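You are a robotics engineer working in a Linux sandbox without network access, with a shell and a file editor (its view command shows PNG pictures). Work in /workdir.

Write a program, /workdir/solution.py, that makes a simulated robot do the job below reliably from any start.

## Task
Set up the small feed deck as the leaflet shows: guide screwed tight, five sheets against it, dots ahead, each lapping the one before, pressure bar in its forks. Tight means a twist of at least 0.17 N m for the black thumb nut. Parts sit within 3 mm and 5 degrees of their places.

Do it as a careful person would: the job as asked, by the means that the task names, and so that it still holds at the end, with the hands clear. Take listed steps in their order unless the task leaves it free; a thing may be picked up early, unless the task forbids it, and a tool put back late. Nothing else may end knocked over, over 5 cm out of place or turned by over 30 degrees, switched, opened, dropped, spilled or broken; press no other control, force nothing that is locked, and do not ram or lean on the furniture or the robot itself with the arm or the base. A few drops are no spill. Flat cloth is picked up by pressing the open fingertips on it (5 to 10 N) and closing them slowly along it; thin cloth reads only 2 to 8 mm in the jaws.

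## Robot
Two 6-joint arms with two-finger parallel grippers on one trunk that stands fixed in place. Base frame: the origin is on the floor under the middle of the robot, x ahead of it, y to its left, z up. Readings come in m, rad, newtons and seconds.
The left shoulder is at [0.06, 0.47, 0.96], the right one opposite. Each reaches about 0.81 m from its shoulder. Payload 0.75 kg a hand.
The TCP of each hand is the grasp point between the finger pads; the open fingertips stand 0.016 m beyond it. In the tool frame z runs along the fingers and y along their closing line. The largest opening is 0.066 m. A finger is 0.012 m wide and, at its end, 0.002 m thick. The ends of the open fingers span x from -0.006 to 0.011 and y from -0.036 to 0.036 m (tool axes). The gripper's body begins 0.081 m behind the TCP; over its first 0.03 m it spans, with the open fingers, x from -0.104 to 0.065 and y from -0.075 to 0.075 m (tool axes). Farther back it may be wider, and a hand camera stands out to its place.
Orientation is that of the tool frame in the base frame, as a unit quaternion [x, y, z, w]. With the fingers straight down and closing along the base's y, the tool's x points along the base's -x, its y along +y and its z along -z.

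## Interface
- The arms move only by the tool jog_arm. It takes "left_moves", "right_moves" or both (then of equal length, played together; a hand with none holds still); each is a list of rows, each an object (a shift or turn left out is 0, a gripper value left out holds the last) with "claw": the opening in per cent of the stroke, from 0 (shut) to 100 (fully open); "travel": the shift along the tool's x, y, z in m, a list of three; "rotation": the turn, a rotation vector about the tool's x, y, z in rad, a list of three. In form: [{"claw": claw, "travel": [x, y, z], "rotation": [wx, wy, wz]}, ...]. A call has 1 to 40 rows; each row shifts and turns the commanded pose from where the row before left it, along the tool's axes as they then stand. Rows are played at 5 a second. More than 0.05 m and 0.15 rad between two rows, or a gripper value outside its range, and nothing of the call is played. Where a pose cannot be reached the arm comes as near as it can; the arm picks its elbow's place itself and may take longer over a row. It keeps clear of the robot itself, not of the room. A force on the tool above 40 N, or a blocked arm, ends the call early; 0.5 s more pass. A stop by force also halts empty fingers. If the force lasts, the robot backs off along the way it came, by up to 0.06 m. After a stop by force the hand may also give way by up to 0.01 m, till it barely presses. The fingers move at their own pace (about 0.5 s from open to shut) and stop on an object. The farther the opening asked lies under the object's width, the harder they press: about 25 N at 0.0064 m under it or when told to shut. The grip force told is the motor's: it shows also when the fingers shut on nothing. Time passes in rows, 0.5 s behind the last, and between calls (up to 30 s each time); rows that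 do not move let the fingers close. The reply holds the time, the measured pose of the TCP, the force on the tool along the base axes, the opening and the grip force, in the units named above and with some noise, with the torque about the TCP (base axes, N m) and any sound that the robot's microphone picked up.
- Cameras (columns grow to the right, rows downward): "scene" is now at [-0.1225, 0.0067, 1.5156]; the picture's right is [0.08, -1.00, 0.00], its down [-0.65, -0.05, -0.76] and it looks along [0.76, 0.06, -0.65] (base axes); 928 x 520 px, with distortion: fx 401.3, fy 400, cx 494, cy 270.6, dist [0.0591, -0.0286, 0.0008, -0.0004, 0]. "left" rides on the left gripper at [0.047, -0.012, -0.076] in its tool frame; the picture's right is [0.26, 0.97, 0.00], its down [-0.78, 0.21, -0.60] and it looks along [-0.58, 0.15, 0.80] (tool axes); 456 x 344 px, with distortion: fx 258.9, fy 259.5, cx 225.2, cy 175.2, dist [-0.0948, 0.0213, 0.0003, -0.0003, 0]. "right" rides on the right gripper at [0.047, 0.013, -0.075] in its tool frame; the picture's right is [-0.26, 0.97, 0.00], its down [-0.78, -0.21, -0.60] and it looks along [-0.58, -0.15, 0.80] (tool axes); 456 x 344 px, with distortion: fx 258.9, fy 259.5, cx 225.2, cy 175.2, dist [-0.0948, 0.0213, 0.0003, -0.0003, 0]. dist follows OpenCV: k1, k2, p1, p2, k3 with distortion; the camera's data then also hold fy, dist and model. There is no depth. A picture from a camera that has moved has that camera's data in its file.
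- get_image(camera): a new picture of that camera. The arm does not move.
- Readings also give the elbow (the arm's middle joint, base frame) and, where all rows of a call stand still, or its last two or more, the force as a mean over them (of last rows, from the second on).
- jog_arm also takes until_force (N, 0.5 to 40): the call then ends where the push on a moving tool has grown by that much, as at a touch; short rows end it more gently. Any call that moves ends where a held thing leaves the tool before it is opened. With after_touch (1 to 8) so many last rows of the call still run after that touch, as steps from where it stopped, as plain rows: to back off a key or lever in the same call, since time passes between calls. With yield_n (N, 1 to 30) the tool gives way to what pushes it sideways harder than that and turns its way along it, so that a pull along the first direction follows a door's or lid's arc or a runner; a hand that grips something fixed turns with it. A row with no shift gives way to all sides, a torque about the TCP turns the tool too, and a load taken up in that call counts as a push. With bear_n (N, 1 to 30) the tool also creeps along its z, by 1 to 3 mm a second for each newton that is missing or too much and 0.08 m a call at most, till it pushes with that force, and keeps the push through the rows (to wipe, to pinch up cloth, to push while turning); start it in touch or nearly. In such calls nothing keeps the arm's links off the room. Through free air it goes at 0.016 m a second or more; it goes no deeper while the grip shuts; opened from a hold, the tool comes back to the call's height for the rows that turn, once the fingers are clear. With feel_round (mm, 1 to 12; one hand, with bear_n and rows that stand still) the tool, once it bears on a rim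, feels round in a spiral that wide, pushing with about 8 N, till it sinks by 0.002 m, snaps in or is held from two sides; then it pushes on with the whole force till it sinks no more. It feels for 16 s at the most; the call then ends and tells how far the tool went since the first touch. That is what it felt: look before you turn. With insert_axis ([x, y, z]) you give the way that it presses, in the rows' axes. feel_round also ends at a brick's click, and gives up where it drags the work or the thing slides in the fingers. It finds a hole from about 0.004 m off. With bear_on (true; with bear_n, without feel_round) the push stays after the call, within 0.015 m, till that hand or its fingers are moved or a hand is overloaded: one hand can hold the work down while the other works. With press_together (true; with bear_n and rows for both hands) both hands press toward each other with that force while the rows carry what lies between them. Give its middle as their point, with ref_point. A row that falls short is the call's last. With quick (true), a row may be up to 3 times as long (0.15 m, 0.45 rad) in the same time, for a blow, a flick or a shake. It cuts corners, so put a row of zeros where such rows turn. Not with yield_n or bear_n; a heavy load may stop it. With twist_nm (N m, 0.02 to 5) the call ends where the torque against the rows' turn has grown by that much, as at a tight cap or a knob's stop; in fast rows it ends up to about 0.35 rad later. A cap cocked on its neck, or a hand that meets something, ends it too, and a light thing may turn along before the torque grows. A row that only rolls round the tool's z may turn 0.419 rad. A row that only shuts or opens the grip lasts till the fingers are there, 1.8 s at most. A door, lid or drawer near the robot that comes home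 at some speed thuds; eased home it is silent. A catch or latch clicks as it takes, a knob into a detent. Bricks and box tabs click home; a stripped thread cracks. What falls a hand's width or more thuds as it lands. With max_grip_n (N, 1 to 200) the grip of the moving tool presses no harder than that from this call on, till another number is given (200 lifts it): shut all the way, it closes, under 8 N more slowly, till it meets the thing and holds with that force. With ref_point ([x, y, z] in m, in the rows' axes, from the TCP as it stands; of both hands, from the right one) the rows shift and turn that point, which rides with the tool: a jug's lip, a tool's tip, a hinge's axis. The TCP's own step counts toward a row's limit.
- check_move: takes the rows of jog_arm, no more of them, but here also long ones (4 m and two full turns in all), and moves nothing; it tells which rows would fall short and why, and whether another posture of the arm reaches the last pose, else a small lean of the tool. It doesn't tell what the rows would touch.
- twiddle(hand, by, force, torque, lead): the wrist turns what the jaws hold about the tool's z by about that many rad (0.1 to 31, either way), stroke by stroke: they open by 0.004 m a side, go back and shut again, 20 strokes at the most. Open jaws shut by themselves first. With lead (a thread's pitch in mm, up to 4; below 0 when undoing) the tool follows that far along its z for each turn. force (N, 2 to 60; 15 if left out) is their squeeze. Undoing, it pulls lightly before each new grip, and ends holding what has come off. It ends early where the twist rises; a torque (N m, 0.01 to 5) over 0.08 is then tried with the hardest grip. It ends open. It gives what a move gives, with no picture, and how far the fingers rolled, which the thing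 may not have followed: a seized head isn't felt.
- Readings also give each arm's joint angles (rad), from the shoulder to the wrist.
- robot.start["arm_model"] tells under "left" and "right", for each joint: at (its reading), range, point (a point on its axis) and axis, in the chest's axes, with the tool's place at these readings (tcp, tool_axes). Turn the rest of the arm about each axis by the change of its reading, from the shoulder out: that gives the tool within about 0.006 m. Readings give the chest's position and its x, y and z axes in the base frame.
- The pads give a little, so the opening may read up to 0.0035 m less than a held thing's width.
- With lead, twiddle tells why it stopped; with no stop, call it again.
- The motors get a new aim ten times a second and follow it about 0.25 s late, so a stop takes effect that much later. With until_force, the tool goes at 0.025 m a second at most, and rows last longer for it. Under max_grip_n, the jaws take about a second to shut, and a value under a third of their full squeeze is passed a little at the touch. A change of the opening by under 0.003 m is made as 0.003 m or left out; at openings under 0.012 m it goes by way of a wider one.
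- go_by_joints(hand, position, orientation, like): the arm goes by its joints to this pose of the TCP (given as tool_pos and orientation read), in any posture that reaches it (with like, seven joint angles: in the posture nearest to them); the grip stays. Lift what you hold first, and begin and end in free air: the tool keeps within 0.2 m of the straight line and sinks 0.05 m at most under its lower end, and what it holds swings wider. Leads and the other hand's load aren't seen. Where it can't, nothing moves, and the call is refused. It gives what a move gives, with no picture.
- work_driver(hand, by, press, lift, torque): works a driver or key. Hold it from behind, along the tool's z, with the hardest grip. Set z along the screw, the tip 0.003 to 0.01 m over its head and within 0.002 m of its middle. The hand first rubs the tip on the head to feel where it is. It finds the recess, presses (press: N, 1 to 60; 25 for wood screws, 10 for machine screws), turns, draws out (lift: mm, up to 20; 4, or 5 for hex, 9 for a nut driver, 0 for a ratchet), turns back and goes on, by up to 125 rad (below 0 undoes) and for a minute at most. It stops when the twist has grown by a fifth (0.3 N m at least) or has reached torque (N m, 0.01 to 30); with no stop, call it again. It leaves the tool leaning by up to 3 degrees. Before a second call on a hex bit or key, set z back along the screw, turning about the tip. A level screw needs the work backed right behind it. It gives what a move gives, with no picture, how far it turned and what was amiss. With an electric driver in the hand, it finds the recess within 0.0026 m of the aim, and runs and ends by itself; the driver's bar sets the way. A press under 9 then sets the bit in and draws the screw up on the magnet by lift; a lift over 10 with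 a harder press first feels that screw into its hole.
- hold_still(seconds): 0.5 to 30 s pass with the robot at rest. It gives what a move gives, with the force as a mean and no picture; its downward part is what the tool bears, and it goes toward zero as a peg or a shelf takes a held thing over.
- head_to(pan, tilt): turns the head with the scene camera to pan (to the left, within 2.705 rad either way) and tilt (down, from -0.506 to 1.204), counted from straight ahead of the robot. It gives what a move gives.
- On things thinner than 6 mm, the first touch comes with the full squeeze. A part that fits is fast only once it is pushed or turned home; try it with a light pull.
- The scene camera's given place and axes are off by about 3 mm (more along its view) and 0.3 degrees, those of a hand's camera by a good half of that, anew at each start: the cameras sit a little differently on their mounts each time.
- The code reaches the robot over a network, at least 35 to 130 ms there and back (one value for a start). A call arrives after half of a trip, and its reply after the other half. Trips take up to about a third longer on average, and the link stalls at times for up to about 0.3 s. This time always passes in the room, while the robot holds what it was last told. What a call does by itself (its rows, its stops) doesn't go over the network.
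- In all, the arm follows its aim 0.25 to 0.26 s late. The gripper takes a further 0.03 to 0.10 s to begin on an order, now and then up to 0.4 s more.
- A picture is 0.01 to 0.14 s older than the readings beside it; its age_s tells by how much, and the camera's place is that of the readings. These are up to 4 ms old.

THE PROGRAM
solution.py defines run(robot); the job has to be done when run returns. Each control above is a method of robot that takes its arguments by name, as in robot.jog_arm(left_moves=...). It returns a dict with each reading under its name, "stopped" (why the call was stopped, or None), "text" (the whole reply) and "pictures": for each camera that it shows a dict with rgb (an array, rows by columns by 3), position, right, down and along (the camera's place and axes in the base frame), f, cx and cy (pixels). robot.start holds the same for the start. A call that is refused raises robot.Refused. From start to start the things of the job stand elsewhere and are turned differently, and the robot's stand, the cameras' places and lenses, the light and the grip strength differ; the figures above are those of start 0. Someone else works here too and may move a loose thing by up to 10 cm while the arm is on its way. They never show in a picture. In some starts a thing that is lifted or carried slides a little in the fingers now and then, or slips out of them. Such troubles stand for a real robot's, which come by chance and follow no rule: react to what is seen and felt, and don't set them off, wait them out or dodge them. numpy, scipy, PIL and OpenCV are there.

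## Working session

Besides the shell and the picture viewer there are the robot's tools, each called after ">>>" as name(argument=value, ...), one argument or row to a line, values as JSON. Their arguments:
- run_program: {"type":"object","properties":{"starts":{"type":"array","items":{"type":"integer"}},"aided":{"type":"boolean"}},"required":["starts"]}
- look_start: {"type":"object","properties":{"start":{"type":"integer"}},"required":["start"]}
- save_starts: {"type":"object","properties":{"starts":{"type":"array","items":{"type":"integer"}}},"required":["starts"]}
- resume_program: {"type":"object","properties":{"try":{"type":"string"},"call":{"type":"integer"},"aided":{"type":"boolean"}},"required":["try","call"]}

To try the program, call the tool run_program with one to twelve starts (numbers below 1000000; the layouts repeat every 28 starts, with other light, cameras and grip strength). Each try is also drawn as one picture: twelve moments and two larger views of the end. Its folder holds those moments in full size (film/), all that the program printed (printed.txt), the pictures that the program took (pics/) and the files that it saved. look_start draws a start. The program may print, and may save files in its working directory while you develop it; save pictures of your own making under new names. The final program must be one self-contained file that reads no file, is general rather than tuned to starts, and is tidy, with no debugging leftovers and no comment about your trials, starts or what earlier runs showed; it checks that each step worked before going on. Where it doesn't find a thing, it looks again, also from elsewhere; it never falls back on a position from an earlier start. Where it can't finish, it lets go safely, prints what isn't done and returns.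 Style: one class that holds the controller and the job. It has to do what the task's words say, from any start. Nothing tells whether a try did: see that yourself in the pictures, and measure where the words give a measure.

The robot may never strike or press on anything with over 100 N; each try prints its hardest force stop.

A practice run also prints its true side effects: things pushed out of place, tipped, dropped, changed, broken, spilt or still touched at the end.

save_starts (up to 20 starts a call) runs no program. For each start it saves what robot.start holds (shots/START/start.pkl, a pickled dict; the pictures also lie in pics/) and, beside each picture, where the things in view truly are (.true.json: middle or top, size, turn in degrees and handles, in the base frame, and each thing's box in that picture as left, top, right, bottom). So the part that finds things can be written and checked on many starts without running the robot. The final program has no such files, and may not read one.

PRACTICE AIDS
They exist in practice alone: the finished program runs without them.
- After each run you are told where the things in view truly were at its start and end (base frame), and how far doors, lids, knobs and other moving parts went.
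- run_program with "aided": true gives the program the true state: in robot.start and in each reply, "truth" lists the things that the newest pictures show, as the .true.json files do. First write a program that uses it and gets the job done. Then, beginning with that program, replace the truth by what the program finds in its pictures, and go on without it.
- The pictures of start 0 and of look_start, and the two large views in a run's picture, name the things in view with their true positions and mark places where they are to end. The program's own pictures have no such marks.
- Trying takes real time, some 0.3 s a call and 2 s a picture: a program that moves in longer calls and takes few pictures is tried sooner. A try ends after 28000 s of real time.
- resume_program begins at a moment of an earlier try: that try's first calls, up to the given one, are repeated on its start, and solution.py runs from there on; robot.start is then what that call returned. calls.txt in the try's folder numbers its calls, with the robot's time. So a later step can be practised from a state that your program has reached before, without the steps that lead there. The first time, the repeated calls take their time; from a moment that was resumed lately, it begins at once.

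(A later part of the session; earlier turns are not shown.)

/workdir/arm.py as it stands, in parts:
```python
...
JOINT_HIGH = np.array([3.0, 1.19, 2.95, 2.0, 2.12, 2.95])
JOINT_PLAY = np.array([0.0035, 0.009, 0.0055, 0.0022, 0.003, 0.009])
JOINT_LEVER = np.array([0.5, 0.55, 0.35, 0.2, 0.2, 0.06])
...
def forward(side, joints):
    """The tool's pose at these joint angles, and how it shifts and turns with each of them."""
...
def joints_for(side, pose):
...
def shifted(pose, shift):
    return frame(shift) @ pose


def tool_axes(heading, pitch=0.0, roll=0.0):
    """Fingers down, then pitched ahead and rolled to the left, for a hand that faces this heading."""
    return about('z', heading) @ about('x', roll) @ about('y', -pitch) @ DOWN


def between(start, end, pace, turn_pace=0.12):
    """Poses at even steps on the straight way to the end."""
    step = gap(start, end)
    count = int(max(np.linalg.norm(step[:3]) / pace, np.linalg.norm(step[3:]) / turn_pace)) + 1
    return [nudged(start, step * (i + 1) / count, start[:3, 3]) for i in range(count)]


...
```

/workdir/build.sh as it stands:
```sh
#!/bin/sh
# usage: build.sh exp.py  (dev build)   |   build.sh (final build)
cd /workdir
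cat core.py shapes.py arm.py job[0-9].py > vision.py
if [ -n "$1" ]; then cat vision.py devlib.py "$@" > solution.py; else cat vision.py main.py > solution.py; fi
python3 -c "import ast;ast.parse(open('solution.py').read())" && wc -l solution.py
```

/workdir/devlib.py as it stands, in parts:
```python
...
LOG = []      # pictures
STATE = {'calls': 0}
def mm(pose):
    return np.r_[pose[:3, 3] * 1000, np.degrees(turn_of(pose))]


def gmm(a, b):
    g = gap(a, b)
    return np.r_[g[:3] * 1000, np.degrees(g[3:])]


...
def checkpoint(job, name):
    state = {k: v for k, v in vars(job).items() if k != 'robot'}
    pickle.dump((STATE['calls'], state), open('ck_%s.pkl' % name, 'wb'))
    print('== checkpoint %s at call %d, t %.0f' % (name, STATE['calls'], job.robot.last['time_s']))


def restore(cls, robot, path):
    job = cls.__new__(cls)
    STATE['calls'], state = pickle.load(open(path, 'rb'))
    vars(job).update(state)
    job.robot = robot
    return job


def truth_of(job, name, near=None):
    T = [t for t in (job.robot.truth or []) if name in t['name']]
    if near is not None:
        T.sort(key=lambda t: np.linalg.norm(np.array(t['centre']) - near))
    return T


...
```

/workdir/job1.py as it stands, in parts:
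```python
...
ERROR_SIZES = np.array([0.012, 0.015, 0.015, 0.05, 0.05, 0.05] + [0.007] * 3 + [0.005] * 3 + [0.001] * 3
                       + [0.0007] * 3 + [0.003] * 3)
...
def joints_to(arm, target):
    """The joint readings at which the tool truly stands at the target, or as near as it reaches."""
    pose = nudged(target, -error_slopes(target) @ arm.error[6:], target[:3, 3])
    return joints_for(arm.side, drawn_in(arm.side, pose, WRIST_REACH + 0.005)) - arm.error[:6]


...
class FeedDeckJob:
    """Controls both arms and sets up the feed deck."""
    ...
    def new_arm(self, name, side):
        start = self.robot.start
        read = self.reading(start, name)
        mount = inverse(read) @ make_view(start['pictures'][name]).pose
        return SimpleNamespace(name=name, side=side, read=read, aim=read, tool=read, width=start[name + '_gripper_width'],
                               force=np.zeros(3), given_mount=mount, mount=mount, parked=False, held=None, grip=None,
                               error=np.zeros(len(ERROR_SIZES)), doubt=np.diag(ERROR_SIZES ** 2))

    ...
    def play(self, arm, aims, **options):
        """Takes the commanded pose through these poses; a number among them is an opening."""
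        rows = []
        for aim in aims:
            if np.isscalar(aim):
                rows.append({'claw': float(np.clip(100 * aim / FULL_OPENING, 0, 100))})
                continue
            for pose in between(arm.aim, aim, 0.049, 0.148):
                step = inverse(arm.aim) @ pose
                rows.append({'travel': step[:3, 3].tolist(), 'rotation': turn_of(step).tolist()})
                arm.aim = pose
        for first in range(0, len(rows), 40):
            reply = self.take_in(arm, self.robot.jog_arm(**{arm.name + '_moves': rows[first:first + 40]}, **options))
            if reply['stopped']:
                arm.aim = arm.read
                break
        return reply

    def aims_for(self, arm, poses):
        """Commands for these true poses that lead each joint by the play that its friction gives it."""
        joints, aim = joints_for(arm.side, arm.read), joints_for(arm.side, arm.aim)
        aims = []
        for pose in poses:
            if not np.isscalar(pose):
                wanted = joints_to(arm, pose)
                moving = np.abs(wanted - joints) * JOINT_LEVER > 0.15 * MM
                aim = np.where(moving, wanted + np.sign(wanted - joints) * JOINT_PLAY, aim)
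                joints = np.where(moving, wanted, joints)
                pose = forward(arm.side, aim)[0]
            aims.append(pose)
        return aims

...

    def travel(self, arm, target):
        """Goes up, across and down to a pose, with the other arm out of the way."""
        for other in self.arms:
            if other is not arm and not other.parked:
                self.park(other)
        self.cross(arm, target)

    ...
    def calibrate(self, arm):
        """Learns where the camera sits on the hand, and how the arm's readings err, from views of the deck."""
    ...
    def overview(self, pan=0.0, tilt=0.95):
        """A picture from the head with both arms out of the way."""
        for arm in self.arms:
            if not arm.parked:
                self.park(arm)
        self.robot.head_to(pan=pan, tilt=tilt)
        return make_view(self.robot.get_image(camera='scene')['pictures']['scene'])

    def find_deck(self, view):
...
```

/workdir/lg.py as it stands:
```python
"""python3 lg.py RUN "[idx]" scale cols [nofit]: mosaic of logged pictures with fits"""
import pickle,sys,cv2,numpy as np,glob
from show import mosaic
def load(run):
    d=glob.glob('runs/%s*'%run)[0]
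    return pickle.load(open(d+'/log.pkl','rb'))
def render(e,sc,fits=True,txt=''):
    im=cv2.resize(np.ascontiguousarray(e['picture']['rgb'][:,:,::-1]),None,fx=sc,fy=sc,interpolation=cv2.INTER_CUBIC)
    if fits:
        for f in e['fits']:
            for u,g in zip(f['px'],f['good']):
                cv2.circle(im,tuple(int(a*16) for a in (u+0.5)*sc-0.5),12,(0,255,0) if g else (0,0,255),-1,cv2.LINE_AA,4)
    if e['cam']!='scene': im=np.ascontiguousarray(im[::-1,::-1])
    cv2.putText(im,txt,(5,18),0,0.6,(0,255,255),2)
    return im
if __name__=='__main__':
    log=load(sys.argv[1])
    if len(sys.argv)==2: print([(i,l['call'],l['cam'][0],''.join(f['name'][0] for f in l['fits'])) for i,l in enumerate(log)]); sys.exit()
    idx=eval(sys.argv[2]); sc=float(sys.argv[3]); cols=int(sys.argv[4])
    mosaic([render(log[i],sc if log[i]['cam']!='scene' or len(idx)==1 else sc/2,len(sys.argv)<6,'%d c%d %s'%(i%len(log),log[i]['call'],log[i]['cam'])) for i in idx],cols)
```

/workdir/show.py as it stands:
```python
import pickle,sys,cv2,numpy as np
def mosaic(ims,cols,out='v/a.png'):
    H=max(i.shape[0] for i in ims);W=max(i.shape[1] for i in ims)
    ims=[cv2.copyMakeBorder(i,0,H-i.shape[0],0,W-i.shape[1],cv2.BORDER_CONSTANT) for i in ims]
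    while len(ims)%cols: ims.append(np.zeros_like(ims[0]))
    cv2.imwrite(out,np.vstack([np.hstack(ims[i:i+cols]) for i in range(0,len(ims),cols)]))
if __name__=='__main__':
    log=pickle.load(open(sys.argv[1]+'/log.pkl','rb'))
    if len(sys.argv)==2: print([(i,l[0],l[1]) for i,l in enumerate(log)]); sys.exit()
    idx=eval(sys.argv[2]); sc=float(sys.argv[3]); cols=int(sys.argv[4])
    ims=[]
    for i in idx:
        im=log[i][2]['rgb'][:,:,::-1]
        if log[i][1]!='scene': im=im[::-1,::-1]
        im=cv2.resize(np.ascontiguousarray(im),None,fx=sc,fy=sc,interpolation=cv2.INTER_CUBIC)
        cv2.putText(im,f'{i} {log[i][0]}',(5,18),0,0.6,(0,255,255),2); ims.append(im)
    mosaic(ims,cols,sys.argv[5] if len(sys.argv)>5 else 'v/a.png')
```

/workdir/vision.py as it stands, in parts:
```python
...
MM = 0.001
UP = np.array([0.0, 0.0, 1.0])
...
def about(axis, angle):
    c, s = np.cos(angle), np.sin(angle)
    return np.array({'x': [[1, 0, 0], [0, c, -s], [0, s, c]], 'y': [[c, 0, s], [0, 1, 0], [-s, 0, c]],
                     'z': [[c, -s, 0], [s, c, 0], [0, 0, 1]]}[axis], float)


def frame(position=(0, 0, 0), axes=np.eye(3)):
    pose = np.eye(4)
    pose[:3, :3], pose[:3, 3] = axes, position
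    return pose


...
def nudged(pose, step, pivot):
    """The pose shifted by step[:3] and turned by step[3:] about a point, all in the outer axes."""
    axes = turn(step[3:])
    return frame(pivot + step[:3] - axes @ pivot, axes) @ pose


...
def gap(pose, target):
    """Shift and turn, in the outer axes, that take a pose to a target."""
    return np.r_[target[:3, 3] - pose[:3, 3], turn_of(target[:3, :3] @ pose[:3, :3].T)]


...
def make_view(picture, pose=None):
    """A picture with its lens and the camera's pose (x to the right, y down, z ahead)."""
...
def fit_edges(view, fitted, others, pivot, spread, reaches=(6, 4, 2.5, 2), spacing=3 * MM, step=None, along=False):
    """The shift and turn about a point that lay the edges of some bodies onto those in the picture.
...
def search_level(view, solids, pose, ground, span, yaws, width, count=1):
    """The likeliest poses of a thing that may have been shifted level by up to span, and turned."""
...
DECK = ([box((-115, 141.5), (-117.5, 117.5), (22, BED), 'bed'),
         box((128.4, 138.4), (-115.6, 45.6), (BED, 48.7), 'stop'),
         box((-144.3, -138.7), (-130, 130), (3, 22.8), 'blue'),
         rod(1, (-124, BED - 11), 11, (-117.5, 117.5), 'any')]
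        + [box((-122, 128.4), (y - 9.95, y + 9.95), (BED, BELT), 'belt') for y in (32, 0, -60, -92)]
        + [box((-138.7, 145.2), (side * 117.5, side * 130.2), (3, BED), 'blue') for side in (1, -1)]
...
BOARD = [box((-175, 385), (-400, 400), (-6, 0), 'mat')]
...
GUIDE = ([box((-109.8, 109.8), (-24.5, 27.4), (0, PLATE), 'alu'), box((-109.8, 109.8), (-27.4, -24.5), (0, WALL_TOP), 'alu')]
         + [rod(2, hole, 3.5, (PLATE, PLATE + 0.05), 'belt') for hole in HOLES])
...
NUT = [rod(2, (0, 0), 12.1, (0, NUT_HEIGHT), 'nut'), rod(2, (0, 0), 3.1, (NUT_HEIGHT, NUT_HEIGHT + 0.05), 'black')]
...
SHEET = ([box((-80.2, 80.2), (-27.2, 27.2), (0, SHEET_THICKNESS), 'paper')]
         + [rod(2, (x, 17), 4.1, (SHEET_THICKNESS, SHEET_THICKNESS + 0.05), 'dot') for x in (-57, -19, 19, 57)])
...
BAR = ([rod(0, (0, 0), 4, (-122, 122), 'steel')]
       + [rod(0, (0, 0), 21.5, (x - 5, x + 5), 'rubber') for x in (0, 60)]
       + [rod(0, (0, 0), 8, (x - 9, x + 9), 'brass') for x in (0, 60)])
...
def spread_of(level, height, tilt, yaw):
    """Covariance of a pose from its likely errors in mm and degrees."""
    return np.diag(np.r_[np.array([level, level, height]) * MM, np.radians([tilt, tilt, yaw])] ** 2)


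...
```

```bash
cd /workdir && python3 - <<'EOF'
s=open('job1.py').read()
a=s.index("    def aims_for(self, arm, poses):"); b=s.index("    def travel(self, arm, target):")
s=s[:a]+'''    def steer(self, arm, path, **options):
        """Goes through joint readings, leading each joint by the play that its friction gives it."""
        arm.parked = False
        start = joints = joints_for(arm.side, arm.read)
        way, aims = np.zeros(6), []
        for wanted in path:
            if not np.isscalar(wanted):
                moving = np.abs(wanted - joints) * JOINT_LEVER > 0.3 * MM
                way, joints = np.where(moving, np.sign(wanted - joints), way), np.where(moving, wanted, joints)
                wanted = forward(arm.side, wanted + arm.lead + way * JOINT_PLAY)[0]
            aims.append(wanted)
        return self.play(arm, aims, **options), start, way

    def glide(self, arm, path, **options):
        """Steers through free air, and learns where the middle of each joint's play now lies."""
        reply, start, way = self.steer(arm, path, **options)
        joints = joints_for(arm.side, arm.read)
        off = joints_for(arm.side, arm.aim) - joints - arm.lead
        slid = np.clip(way * (joints - start) / JOINT_PLAY - 0.2, 0, 0.8)
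        arm.lead = arm.lead + np.where(np.abs(off) > JOINT_PLAY, 0.8 * (off - np.sign(off) * JOINT_PLAY),
                                       slid * (off - way * JOINT_PLAY))
        return reply

    def follow(self, arm, poses, **options):
        return self.glide(arm, [pose if np.isscalar(pose) else joints_to(arm, pose) for pose in poses], **options)

    def go(self, arm, target, pace=0.035, **options):
        return self.follow(arm, between(arm.tool, target, pace), **options)

    def correction(self, arm, target, weights):
        """Joint readings that mend the tool's error with little movement of the stiffest joints."""
        joints = joints_for(arm.side, arm.read)
        slopes = forward(arm.side, joints)[1] * weights[:, None]
        miss, cost = gap(arm.tool, target) * weights, (8 * JOINT_PLAY * JOINT_LEVER) ** 2
        step = np.linalg.solve(slopes.T @ slopes + np.diag(cost), slopes.T @ miss)
        cost = np.where(np.abs(step) * JOINT_LEVER > 0.4 * MM, cost, 1e3)
        return joints + np.linalg.solve(slopes.T @ slopes + np.diag(cost), slopes.T @ miss)

    def settle(self, arm, target, level=0.7, height=1.0, yaw=1.0, tries=8):
        """Corrects the tool's pose till it is within these limits (mm and degrees) of the target."""
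        weights = 0.7 * MM / np.r_[np.array([level, level, height]) * MM, np.radians([1.2, 1.2, yaw])]
        for attempt in range(tries + 1):
            miss = gap(arm.tool, target) * weights / (0.7 * MM)
            if max(np.hypot(*miss[:2]), abs(miss[2]), np.hypot(*miss[3:5]), abs(miss[5])) < 1 + 0.06 * attempt:
                return True
            if attempt < tries:
                self.glide(arm, [self.correction(arm, target, weights)])
        return False

'''+s[b:]
s=s.replace("error=np.zeros(len(ERROR_SIZES)),","lead=np.zeros(6), error=np.zeros(len(ERROR_SIZES)),")
s=s.replace("                arm.aim = arm.read\n","                arm.aim = forward(arm.side, joints_for(arm.side, arm.read) + arm.lead)[0]\n")
open('job1.py','w').write(s)
s=open('arm.py').read()
s=s.replace("JOINT_PLAY = np.array([0.0035, 0.009, 0.0055, 0.0022, 0.003, 0.009])","JOINT_PLAY = np.array([0.0045, 0.011, 0.0075, 0.003, 0.003, 0.008])")
open('arm.py','w').write(s)
EOF
cat > e2.py <<'EOF'


def dev_run(robot):
    job = restore(FeedDeckJob, robot, '/workdir/runs/007_start10/ck_cal.pkl')
    arm = job.arms[1]
    arm.lead = np.zeros(6)
    W = np.array([1, 1, 0.7, 0.033, 0.033, 0.06])
    for t in range(10):
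        target = job.deck @ frame([[-0.05, 0.05, 0.09], [0.05, 0.08, 0.09], [0.1, -0.03, 0.09], [0, -0.2, 0.09], [0.1, 0.05, 0.09]][t % 5], tool_axes([0.5, 0.9, 1.57, 0, 0.8][t % 5], [0.2, 0.1, 0.3, 0, 0.6][t % 5] + 0.1 * (t // 5)))
        job.travel(arm, shifted(target, 0.03 * UP))
        job.go(arm, target, 0.01)
        row = []
        for i in range(7):
            e = gap(arm.tool, target)
            row.append((np.hypot(*e[:2]) * 1000, e[2] * 1000, np.degrees(np.linalg.norm(e[3:]))))
            job.glide(arm, [job.correction(arm, target, W)])
        for i in range(3):
            target = shifted(target, -0.003 * UP)
            job.glide(arm, [job.correction(arm, target, W)])
            e = gap(arm.tool, target)
            row.append((np.hypot(*e[:2]) * 1000, e[2] * 1000, np.degrees(np.linalg.norm(e[3:]))))
        job.follow(arm, [shifted(target, 0.03 * UP)])
        row = np.array(row)
        print('xy', np.round(row[:, 0], 1), 'z', np.round(row[:, 1], 1), 'rot', np.round(row[[0, 4, 8], 2], 1), np.round(arm.lead * 1000))
EOF
./build.sh e2.py
```

```text
915 solution.py
```

>>> resume_program(
  try="runs/007_start10",
  call=29,
)

```text
start 10: the program ran to its end; ended at 176 s after 130 calls; force stops 0; side effects: none; picture: runs/016_start10/film.png
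truly, at the start (base frame, m): small feed deck middle [0.377, -0.1, 0.774], turned -90.0 degrees; aluminium guide middle [0.372, -0.295, 0.746], turned -90.0 degrees; small tag sheet middle [0.312, 0.09, 0.746], turned 2.0 degrees; small tag sheet middle [0.312, 0.174, 0.746], turned -1.0 degrees; small tag sheet middle [0.312, 0.258, 0.746], turned 1.0 degrees; small tag sheet middle [0.492, 0.148, 0.746], turned -2.0 degrees; small tag sheet middle [0.492, 0.232, 0.746], turned 1.0 degrees; pressure bar middle [0.402, -0.449, 0.758], turned 0.0 degrees; black thumb nut middle [0.233, -0.258, 0.743], turned 98.0 degrees; black thumb nut middle [0.512, -0.304, 0.743], turned -109.0 degrees; feed deck board middle [0.482, -0.1, 0.742], turned -90.0 degrees
truly, at the end (base frame, m): small feed deck middle [0.377, -0.1, 0.774], turned -90.0 degrees; aluminium guide middle [0.372, -0.295, 0.746], turned -90.0 degrees; small tag sheet middle [0.312, 0.09, 0.746], turned 2.0 degrees; small tag sheet middle [0.312, 0.174, 0.746], turned -1.0 degrees; small tag sheet middle [0.312, 0.258, 0.746], turned 1.0 degrees; small tag sheet middle [0.492, 0.148, 0.746], turned -2.0 degrees; small tag sheet middle [0.492, 0.232, 0.746], turned 1.0 degrees; pressure bar middle [0.402, -0.449, 0.758], turned 0.0 degrees; black thumb nut middle [0.233, -0.258, 0.743], turned 98.0 degrees; black thumb nut middle [0.512, -0.304, 0.743], turned -109.0 degrees; feed deck board middle [0.482, -0.1, 0.742], turned -90.0 degrees; feed deck leaflet middle [0.658, -0.1, 0.869], turned -90.0 degrees
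xy [2.  0.5 0.4 0.4 0.4 0.4 0.3 2.4 3.5 1. ] z [-3.3 -0.6  0.2  0.2  0.1  0.1 -0.  -0.8  1.5 -1.7] rot [0.4 0.2 0.5] [-3. -3. -6. -0.  3. -3.]
xy [4.1 1.2 1.3 2.1 0.8 1.2 2.5 0.9 3.  1. ] z [-3.2  0.8  1.6 -2.8  2.5  1.9 -1.3 -2.2 -4.4  0.4] rot [0.5 0.4 0.9] [ -2. -10.   3.   2.  -7.  -3.]
xy [2.7 1.9 1.3 0.6 1.3 0.6 0.5 0.3 1.2 0.9] z [-0.9  1.2  1.   0.9  0.8  0.6 -0.6 -1.9 -2.2 -0.5] rot [0.5 0.6 0.7] [ -0. -13.  -2. -11.   3.  -0.]
xy [1.1 0.8 0.9 0.7 0.7 0.4 0.7 0.8 2.1 1.1] z [-0.3 -0.3  0.2  0.2  0.1  0.2  0.1  0.2  0.2 -0. ] rot [0.1 0.3 0.2] [ -0.  -7.  -4. -15.   7.  11.]
xy [2.2 1.6 0.4 0.5 1.3 0.1 1.3 0.9 1.4 1.9] z [ 1.3 -0.8  0.4 -0.3 -0.4  0.7 -1.2  1.2  1.7  0.4] rot [0.8 0.4 0.3] [ -5. -18.  11.   0.  -0.  -9.]
xy [3.9 0.8 0.7 1.1 0.6 1.  1.1 1.  0.7 1.4] z [-2.5  0.5  0.5 -0.6 -0.8  0.6  1.   0.9  1.8 -0.8] rot [0.3 0.2 0.2] [ -3. -13.   2.   5.   4.  -7.]
xy [3.  2.7 1.1 0.8 1.1 2.8 3.3 0.9 0.6 0.7] z [ 1.8 -0.4 -0.2 -0.   2.3 -2.2  4.4 -0.6 -0.7  2.5] rot [0.8 0.5 0.6] [ -4. -17.   8.  -3.  -4.  -1.]
xy [2.3 1.  0.6 0.6 0.4 0.5 0.5 1.4 0.5 0.7] z [-0.8 -0.5 -0.9 -0.1 -0.7 -0.7 -0.8 -1.3  0.1  0.5] rot [0.3 0.1 0.1] [ -0.  -8.  -3. -10.  -0.   6.]
xy [1.4 2.  1.3 1.4 1.1 0.7 0.7 1.  0.7 0.9] z [ 0.6  1.2 -0.2 -0.9  0.3 -0.1 -0.3  0.3 -0.5 -0.5] rot [0.5 0.3 0.4] [ -3.  -9.   1. -14.   5.  15.]
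xy [0.1 0.1 1.4 0.8 0.9 0.3 0.5 0.5 0.9 0.4] z [ 1.1  1.3  1.4  0.7  1.  -0.  -0.4 -1.9 -1.4 -0.6] rot [0.7 0.3 0.4] [  0. -11.   1.  -7.  -2.   9.]
calls 159 pictures 0 cpu 0 t 176
```

```bash
cd /workdir
cat > e1.py <<'EOF'


def dev_run(robot):
    STATE['verbose'] = False
    job = FeedDeckJob(robot)
    view = job.overview()
    ok = job.find_deck(view)
    print('deck', ok, mm(job.deck), truth_of(job, 'small feed deck')[0]['centre'])
    for arm in job.arms:
        ok = job.calibrate(arm)
        print(arm.name, ok, np.round(arm.error[:15] * 1000), gmm(arm.given_mount, arm.mount)[:3])
    print([(round(f['share'], 2)) for e in LOG for f in e['fits']])
    checkpoint(job, 'cal')
EOF
./build.sh e1.py
```

```text
904 solution.py
```

>>> run_program(
  starts=[10,12,16,4,15,0],
  aided=true,
)

```text
start 10: the program ran to its end; ended at 47 s after 29 calls; force stops 0; side effects: none; picture: runs/017_start10/film.png
truly, at the start (base frame, m): small feed deck middle [0.377, -0.1, 0.774], turned -90.0 degrees; aluminium guide middle [0.372, -0.295, 0.746], turned -90.0 degrees; small tag sheet middle [0.312, 0.09, 0.746], turned 2.0 degrees; small tag sheet middle [0.312, 0.174, 0.746], turned -1.0 degrees; small tag sheet middle [0.312, 0.258, 0.746], turned 1.0 degrees; small tag sheet middle [0.492, 0.148, 0.746], turned -2.0 degrees; small tag sheet middle [0.492, 0.232, 0.746], turned 1.0 degrees; pressure bar middle [0.402, -0.449, 0.758], turned 0.0 degrees; black thumb nut middle [0.233, -0.258, 0.743], turned 98.0 degrees; black thumb nut middle [0.512, -0.304, 0.743], turned -109.0 degrees; feed deck board middle [0.482, -0.1, 0.742], turned -90.0 degrees
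truly, at the end (base frame, m): small feed deck middle [0.377, -0.1, 0.774], turned -90.0 degrees; aluminium guide middle [0.372, -0.295, 0.746], turned -90.0 degrees; small tag sheet middle [0.312, 0.09, 0.746], turned 2.0 degrees; small tag sheet middle [0.312, 0.174, 0.746], turned -1.0 degrees; small tag sheet middle [0.312, 0.258, 0.746], turned 1.0 degrees; small tag sheet middle [0.492, 0.148, 0.746], turned -2.0 degrees; small tag sheet middle [0.492, 0.232, 0.746], turned 1.0 degrees; pressure bar middle [0.402, -0.449, 0.758], turned 0.0 degrees; black thumb nut middle [0.233, -0.258, 0.743], turned 98.0 degrees; black thumb nut middle [0.512, -0.304, 0.743], turned -109.0 degrees; feed deck board middle [0.482, -0.1, 0.742], turned -90.0 degrees; feed deck leaflet middle [0.658, -0.1, 0.869], turned -90.0 degrees
deck True [378.82 -98.   736.51   0.     0.    -0.03] [0.377, -0.1, 0.774]
left True [  4.   1.  -2.  -7. -25.  -2.  -1.   2.   1.  -0.  -0.  -1.  -0.   0.   0.] [-1.15  0.29  3.94]
right True [ 14.  -3.  -1. -53. -17.  20.  -3.   5.  -0.   2.   2.   1.   0.  -0.   0.] [ 0.46  0.38 -2.28]
[np.float64(0.86), np.float64(0.7), np.float64(0.69), np.float64(0.87), np.float64(0.9), np.float64(0.91), np.float64(0.92), np.float64(0.86), np.float64(0.91), np.float64(0.94), np.float64(0.89)]
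== checkpoint cal at call 29, t 47
calls 29 pictures 9 cpu 6 t 47

start 12: the program ran to its end; ended at 49 s after 29 calls; force stops 0; side effects: none; picture: runs/017_start12/film.png
truly, at the start (base frame, m): small feed deck middle [0.575, -0.1, 0.774], turned -89.0 degrees; aluminium guide middle [0.572, -0.295, 0.746], turned -89.0 degrees; small tag sheet middle [0.509, 0.089, 0.746], turned 3.0 degrees; small tag sheet middle [0.508, 0.173, 0.746], turned 0.0 degrees; small tag sheet middle [0.507, 0.257, 0.746], turned 2.0 degrees; small tag sheet middle [0.688, 0.149, 0.746], turned -1.0 degrees; small tag sheet middle [0.687, 0.233, 0.746], turned 2.0 degrees; pressure bar middle [0.604, -0.449, 0.758], turned 1.0 degrees; black thumb nut middle [0.426, -0.425, 0.743], turned -171.0 degrees; black thumb nut middle [0.556, -0.396, 0.743], turned -51.0 degrees
truly, at the end (base frame, m): small feed deck middle [0.575, -0.1, 0.774], turned -89.0 degrees; aluminium guide middle [0.572, -0.295, 0.746], turned -89.0 degrees; small tag sheet middle [0.509, 0.089, 0.746], turned 3.0 degrees; small tag sheet middle [0.508, 0.173, 0.746], turned 0.0 degrees; small tag sheet middle [0.507, 0.257, 0.746], turned 2.0 degrees; small tag sheet middle [0.688, 0.149, 0.746], turned -1.0 degrees; small tag sheet middle [0.687, 0.233, 0.746], turned 2.0 degrees; pressure bar middle [0.604, -0.449, 0.758], turned 1.0 degrees; black thumb nut middle [0.426, -0.425, 0.743], turned -171.0 degrees; black thumb nut middle [0.556, -0.396, 0.743], turned -51.0 degrees; feed deck board middle [0.68, -0.099, 0.742], turned -89.0 degrees; feed deck leaflet middle [0.856, -0.098, 0.869], turned -89.0 degrees
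deck True [567.24 -97.97 734.17   0.     0.     0.58] [0.575, -0.1, 0.774]
left True [ -6.  -3.   5.  49. -68.  12. -17.   8.  -1.  -0.  -1.   3.   0.  -0.  -0.] [ 0.61 -1.4  -0.09]
right True [ 20.   1.   1. -64.   9. -57.  -5.   5.  -2.   1.   0.   1.   1.  -0.   0.] [-3.33 -0.71  4.87]
[np.float64(0.89), np.float64(0.7), np.float64(0.72), np.float64(0.79), np.float64(0.89), np.float64(0.81), np.float64(0.85), np.float64(0.91), np.float64(0.87), np.float64(0.92), np.float64(0.85)]
== checkpoint cal at call 29, t 49
calls 29 pictures 9 cpu 6 t 49

start 16: the program ran to its end; ended at 45 s after 29 calls; force stops 0; side effects: none; picture: runs/017_start16/film.png
truly, at the start (base frame, m): small feed deck middle [0.493, 0.051, 0.774], turned -89.0 degrees; aluminium guide middle [0.493, -0.144, 0.746], turned -89.0 degrees; small tag sheet middle [0.423, 0.24, 0.746], turned 3.0 degrees; small tag sheet middle [0.421, 0.324, 0.746], turned 0.0 degrees; small tag sheet middle [0.419, 0.408, 0.746], turned 2.0 degrees; small tag sheet middle [0.602, 0.302, 0.746], turned -1.0 degrees; small tag sheet middle [0.6, 0.386, 0.746], turned 2.0 degrees; pressure bar middle [0.587, -0.296, 0.758], turned -4.0 degrees; black thumb nut middle [0.596, -0.227, 0.743], turned -91.0 degrees; black thumb nut middle [0.644, -0.208, 0.743], turned -27.0 degrees
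truly, at the end (base frame, m): small feed deck middle [0.493, 0.051, 0.774], turned -89.0 degrees; aluminium guide middle [0.493, -0.144, 0.746], turned -89.0 degrees; small tag sheet middle [0.423, 0.24, 0.746], turned 3.0 degrees; small tag sheet middle [0.421, 0.324, 0.746], turned 0.0 degrees; small tag sheet middle [0.419, 0.408, 0.746], turned 2.0 degrees; small tag sheet middle [0.602, 0.302, 0.746], turned -1.0 degrees; small tag sheet middle [0.6, 0.386, 0.746], turned 2.0 degrees; pressure bar middle [0.587, -0.296, 0.758], turned -4.0 degrees; black thumb nut middle [0.596, -0.227, 0.743], turned -91.0 degrees; black thumb nut middle [0.644, -0.208, 0.743], turned -27.0 degrees; feed deck board middle [0.598, 0.054, 0.742], turned -89.0 degrees; feed deck leaflet middle [0.774, 0.059, 0.869], turned -89.0 degrees
deck True [491.27  50.74 733.8    0.     0.     1.44] [0.493, 0.051, 0.774]
left True [-7. -1.  1. 38. -8. 27. -1.  3. -1. -2.  1.  1. -0.  0.  0.] [ 0.2   1.93 -0.84]
right True [ -1.  -2.   6.   9.  21. -34.   4.  -2.   0.   3.   2.   1.  -0.   0.  -0.] [ 1.04  0.3  -2.45]
[np.float64(0.88), np.float64(0.58), np.float64(0.61), np.float64(0.83), np.float64(0.9), np.float64(0.95), np.float64(0.85), np.float64(0.81), np.float64(0.92), np.float64(0.81), np.float64(0.85)]
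== checkpoint cal at call 29, t 45
calls 29 pictures 9 cpu 6 t 45

start 4: the program ran to its end; ended at 45 s after 29 calls; force stops 0; side effects: none; picture: runs/017_start4/film.png
truly, at the start (base frame, m): small feed deck middle [0.451, -0.153, 0.774], turned -90.0 degrees; aluminium guide middle [0.446, -0.348, 0.746], turned -90.0 degrees; small tag sheet middle [0.386, 0.037, 0.746], turned 2.0 degrees; small tag sheet middle [0.386, 0.121, 0.746], turned -1.0 degrees; small tag sheet middle [0.386, 0.205, 0.746], turned 1.0 degrees; small tag sheet middle [0.566, 0.095, 0.746], turned -2.0 degrees; small tag sheet middle [0.566, 0.179, 0.746], turned 1.0 degrees; pressure bar middle [0.476, -0.501, 0.758], turned 0.0 degrees; black thumb nut middle [0.292, -0.312, 0.743], turned 115.0 degrees; black thumb nut middle [0.317, -0.462, 0.743], turned 52.0 degrees; feed deck board middle [0.556, -0.153, 0.742], turned -90.0 degrees; feed deck leaflet middle [0.732, -0.153, 0.869], turned -90.0 degrees
truly, at the end (base frame, m): small feed deck middle [0.451, -0.153, 0.774], turned -90.0 degrees; aluminium guide middle [0.446, -0.348, 0.746], turned -90.0 degrees; small tag sheet middle [0.386, 0.037, 0.746], turned 2.0 degrees; small tag sheet middle [0.386, 0.121, 0.746], turned -1.0 degrees; small tag sheet middle [0.386, 0.205, 0.746], turned 1.0 degrees; small tag sheet middle [0.566, 0.095, 0.746], turned -2.0 degrees; small tag sheet middle [0.566, 0.179, 0.746], turned 1.0 degrees; pressure bar middle [0.476, -0.501, 0.758], turned 0.0 degrees; black thumb nut middle [0.292, -0.312, 0.743], turned 115.0 degrees; black thumb nut middle [0.317, -0.462, 0.743], turned 52.0 degrees; feed deck board middle [0.556, -0.153, 0.742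], turned -90.0 degrees; feed deck leaflet middle [0.732, -0.153, 0.869], turned -90.0 degrees
deck True [ 449.93 -149.96  739.06    0.      0.     -0.02] [0.451, -0.153, 0.774]
left True [-13.  -5.   8.  43.   9.  17.   4.   6.   4.   0.  -0.   0.  -0.  -0.   0.] [-1.62 -0.66 -0.95]
right True [ 10.  -1.   5. -50.   5.  35.   0.   6.   3.  -1.  -2.   1.   0.   0.   0.] [ 1.33 -0.53 -0.67]
[np.float64(0.88), np.float64(0.74), np.float64(0.88), np.float64(0.71), np.float64(0.86), np.float64(0.76), np.float64(0.82), np.float64(0.86), np.float64(0.9), np.float64(0.92), np.float64(0.84)]
== checkpoint cal at call 29, t 45
calls 29 pictures 9 cpu 5 t 45

start 15: the program ran to its end; ended at 47 s after 29 calls; force stops 0; side effects: none; picture: runs/017_start15/film.png
truly, at the start (base frame, m): small feed deck middle [0.377, 0.05, 0.774], turned -90.0 degrees; aluminium guide middle [0.372, -0.145, 0.746], turned -90.0 degrees; small tag sheet middle [0.312, 0.24, 0.746], turned 2.0 degrees; small tag sheet middle [0.312, 0.324, 0.746], turned -1.0 degrees; small tag sheet middle [0.312, 0.408, 0.746], turned 1.0 degrees; small tag sheet middle [0.492, 0.298, 0.746], turned -2.0 degrees; small tag sheet middle [0.492, 0.382, 0.746], turned 1.0 degrees; pressure bar middle [0.402, -0.299, 0.758], turned 0.0 degrees; black thumb nut middle [0.455, -0.213, 0.743], turned -162.0 degrees; black thumb nut middle [0.213, -0.151, 0.743], turned 168.0 degrees; feed deck board middle [0.482, 0.05, 0.742], turned -90.0 degrees; feed deck leaflet middle [0.658, 0.05, 0.869], turned -90.0 degrees
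truly, at the end (base frame, m): small feed deck middle [0.377, 0.05, 0.774], turned -90.0 degrees; aluminium guide middle [0.372, -0.145, 0.746], turned -90.0 degrees; small tag sheet middle [0.312, 0.24, 0.746], turned 2.0 degrees; small tag sheet middle [0.312, 0.324, 0.746], turned -1.0 degrees; small tag sheet middle [0.312, 0.408, 0.746], turned 1.0 degrees; small tag sheet middle [0.492, 0.298, 0.746], turned -2.0 degrees; small tag sheet middle [0.492, 0.382, 0.746], turned 1.0 degrees; pressure bar middle [0.402, -0.299, 0.758], turned 0.0 degrees; black thumb nut middle [0.455, -0.213, 0.743], turned -162.0 degrees; black thumb nut middle [0.213, -0.151, 0.743], turned 168.0 degrees; feed deck board middle [0.482, 0.05, 0.742], turned -90.0 degrees; feed deck leaflet middle [0.658, 0.05, 0.869], turned -90.0 degrees
deck True [375.21  48.31 732.76   0.     0.     0.12] [0.377, 0.05, 0.774]
left True [ 1. -3.  4. -9. 22. 40.  2. -5. -2. -3.  4.  0.  0.  0.  0.] [-1.26  1.03  2.21]
right True [ 18.   1.  -4. -58.  20. -78.  -1.   2.  -4.   3.   5.   2.  -0.  -0.   0.] [ 1.49  1.84 -0.68]
[np.float64(0.9), np.float64(0.74), np.float64(0.71), np.float64(0.73), np.float64(0.88), np.float64(0.9), np.float64(0.8), np.float64(0.84), np.float64(0.87), np.float64(0.92), np.float64(0.89)]
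== checkpoint cal at call 29, t 47
calls 29 pictures 9 cpu 5 t 47

start 0: the program ran to its end; ended at 47 s after 29 calls; force stops 0; side effects: none; picture: runs/017_start0/film.png
truly, at the start (base frame, m): small feed deck middle [0.544, -0.093, 0.774], turned -88.0 degrees; aluminium guide middle [0.544, -0.288, 0.746], turned -88.0 degrees; small tag sheet middle [0.474, 0.095, 0.746], turned 4.0 degrees; small tag sheet middle [0.472, 0.179, 0.746], turned 1.0 degrees; small tag sheet middle [0.47, 0.263, 0.746], turned 3.0 degrees; small tag sheet middle [0.653, 0.158, 0.746], turned 0.0 degrees; small tag sheet middle [0.65, 0.242, 0.746], turned 3.0 degrees; pressure bar middle [0.578, -0.441, 0.758], turned 2.0 degrees; black thumb nut middle [0.507, -0.355, 0.743], turned -110.0 degrees; black thumb nut middle [0.601, -0.377, 0.743], turned 112.0 degrees
truly, at the end (base frame, m): small feed deck middle [0.544, -0.093, 0.774], turned -88.0 degrees; aluminium guide middle [0.544, -0.288, 0.746], turned -88.0 degrees; small tag sheet middle [0.474, 0.095, 0.746], turned 4.0 degrees; small tag sheet middle [0.472, 0.179, 0.746], turned 1.0 degrees; small tag sheet middle [0.47, 0.263, 0.746], turned 3.0 degrees; small tag sheet middle [0.653, 0.158, 0.746], turned 0.0 degrees; small tag sheet middle [0.65, 0.242, 0.746], turned 3.0 degrees; pressure bar middle [0.578, -0.441, 0.758], turned 2.0 degrees; black thumb nut middle [0.507, -0.355, 0.743], turned -110.0 degrees; black thumb nut middle [0.601, -0.377, 0.743], turned 112.0 degrees; feed deck board middle [0.649, -0.09, 0.742], turned -88.0 degrees; feed deck leaflet middle [0.825, -0.085, 0.869], turned -88.0 degrees
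deck True [546.1  -92.98 737.85   0.     0.     1.66] [0.544, -0.093, 0.774]
left True [-26.  -6.   5.  97. -16. -35.   4.   6.   3.  -2.   1.   2.   0.  -0.   0.] [-3.46  0.46  0.86]
right True [  2.  -1.   3.  -3. -10. -68.   2.  -1.   2.  -2.  -2.   1.   0.  -0.   0.] [0.1  1.28 1.84]
[np.float64(0.88), np.float64(0.7), np.float64(0.71), np.float64(0.79), np.float64(0.88), np.float64(0.84), np.float64(0.86), np.float64(0.87), np.float64(0.91), np.float64(0.93), np.float64(0.84)]
== checkpoint cal at call 29, t 47
calls 29 pictures 9 cpu 6 t 47
```

```bash
cd /workdir && python3 - <<'EOF'
from lg import *
mosaic([render(load('017_start%d'%s)[0],1,False,str(s)) for s in (12,15)],2)
EOF
```

```text
(no output)
```

View /workdir/v/a.png

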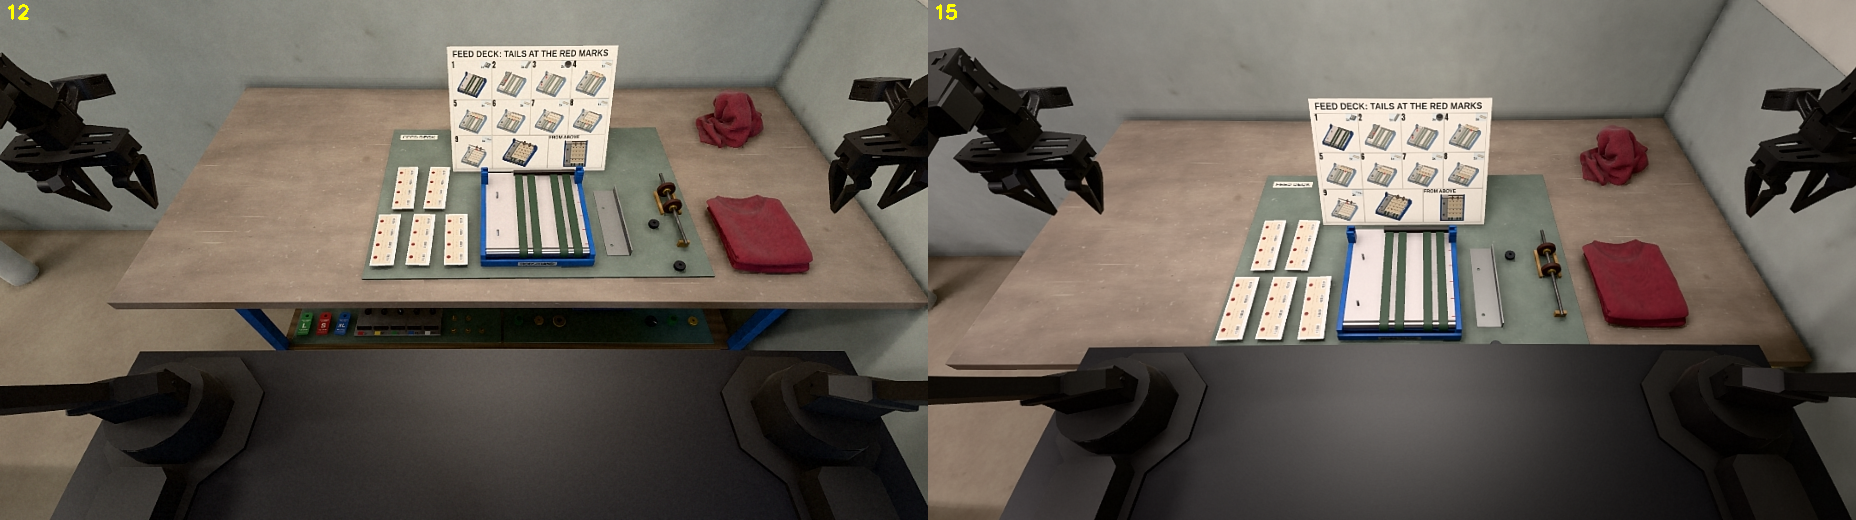

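```bash
cd /workdir && cat > a2.py <<'EOF'
from vision import *
from lg import *
import time
np.set_printoptions(suppress=True,precision=1,linewidth=200)
for s in (12,15,0,16,4,10):
    e=load('017_start%d'%s)[0]; view=make_view(e['picture'])
    deck=pickle.load(open('runs/017_start%d/ck_cal.pkl'%s,'rb'))[1]['deck']
    print('start',s)
    for name,solids,z,count,tilt in (('guide',GUIDE,0,2,0),('bar',BAR,21,2,-0.044),('nut',NUT,0,5,0),('sheet',SHEET,9.4,7,0)):
        t=time.time()
        g=deck@frame([0.01,0,z*MM],about('y',tilt))
        out=[]
        for p in search_level(view,solids,g,[(BOARD,deck)],(0.22,0.45),[0] if name=='nut' else np.radians([0,-4,4]),1.5,count):
            f=fit_edges(view,[(solids,p)],[(BOARD,deck),(DECK,deck)],p[:3,3],spread_of(4,1,0.5,3),(3,2.5,2,2),3*MM)
            p=nudged(p,f.step,p[:3,3])
            T=[np.linalg.norm(np.array(t['centre'][:2])-p[:2,3]) for t in e['truth'] if name in t['name']]
            out.append('%.0f:%.2f/%d'%(min(T)*1000,f.share,f.count))
        print('  ',name,out,'%.1fs'%(time.time()-t))
EOF
python3 a2.py
```

```text
start 12
   guide ['160:0.00/0', '159:0.00/0'] 2.7s
   bar ['7:0.76/341', '22:0.50/226'] 2.9s
   nut ['6:0.86/105', '7:0.82/101', '371:0.00/0', '342:0.00/0', '390:0.48/60'] 0.5s
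   sheet ['7:1.00/466', '7:1.00/468', '7:1.00/466', '7:1.00/468', '8:1.00/467', '32:0.68/318', '44:0.71/332'] 2.9s
start 15
   guide ['2:0.92/632', '34:0.60/414'] 3.3s
   bar ['3:0.78/357', '10:0.50/229'] 3.3s
   nut ['2:0.94/116', '94:0.60/74', '84:0.66/82', '204:0.68/84', '305:0.00/0'] 0.6s
   sheet ['3:1.00/466', '3:1.00/464', '3:1.00/466', '4:1.00/464', '4:1.00/464', '36:0.69/321', '41:0.67/314'] 3.3s
start 0
   guide ['6:0.86/648', '26:0.66/497'] 2.8s
   bar ['6:0.73/328', '29:0.27/121'] 2.8s
   nut ['5:0.77/94', '5:0.71/87', '84:0.56/70', '332:0.00/0', '64:0.56/69'] 0.5s
   sheet ['2:1.00/468', '1:1.00/468', '2:1.00/466', '1:1.00/466', '2:1.00/468', '37:0.71/323', '36:0.70/319'] 2.9s
start 16
   guide ['1:0.85/584', '157:0.00/0'] 3.0s
   bar ['1:0.78/351', '62:0.44/200'] 3.2s
   nut ['1:0.79/95', '1:0.80/98', '167:0.00/0', '203:0.00/0', '90:0.59/72'] 0.5s
   sheet ['1:1.00/466', '2:1.00/465', '1:1.00/466', '1:1.00/465', '1:1.00/466', '37:0.70/325', '38:0.69/315'] 3.4s
start 4
   guide ['3:0.85/627', '31:0.66/497'] 2.8s
   bar ['5:0.71/322', '90:0.22/28'] 2.9s
   nut ['3:0.91/115', '4:0.81/99', '232:0.65/83', '173:0.58/73', '368:0.00/0'] 0.5s
   sheet ['2:1.00/466', '3:0.99/463', '3:1.00/468', '2:1.00/466', '2:1.00/468', '39:0.68/316', '37:0.70/316'] 2.9s
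start 10
   guide ['4:0.88/662', '36:0.63/477'] 4.9s
   bar ['4:0.74/330', '63:0.40/181'] 4.8s
   nut ['3:0.88/107', '3:0.97/113', '173:0.62/74', '146:0.63/77', '124:0.47/57'] 0.7s
   sheet ['4:0.98/458', '3:0.99/461', '4:1.00/465', '3:0.99/465', '4:0.99/464', '41:0.66/308', '41:0.67/310'] 4.6s
```

```bash
cd /workdir && python3 - <<'EOF'
import json,cv2,numpy as np
from show import mosaic
ims=[]
for i in range(28):
    T=json.load(open(f'shots/{i}/pics/000_scene.true.json'))['things']
    g=[t for t in T if 'guide' in t['name']]
    if not g: continue
    l,t,r,b=g[0]['box']; im=cv2.imread(f'shots/{i}/pics/000_scene.png')
    cx,cy=(l+r)//2,(t+b)//2
    c=cv2.resize(im[cy-50:cy+50,cx-40:cx+40],None,fx=2,fy=2,interpolation=cv2.INTER_CUBIC); cv2.putText(c,str(i),(3,15),0,0.5,(0,255,255),1); ims.append(c)
mosaic(ims,10)
EOF
```

```text
(no output)
```

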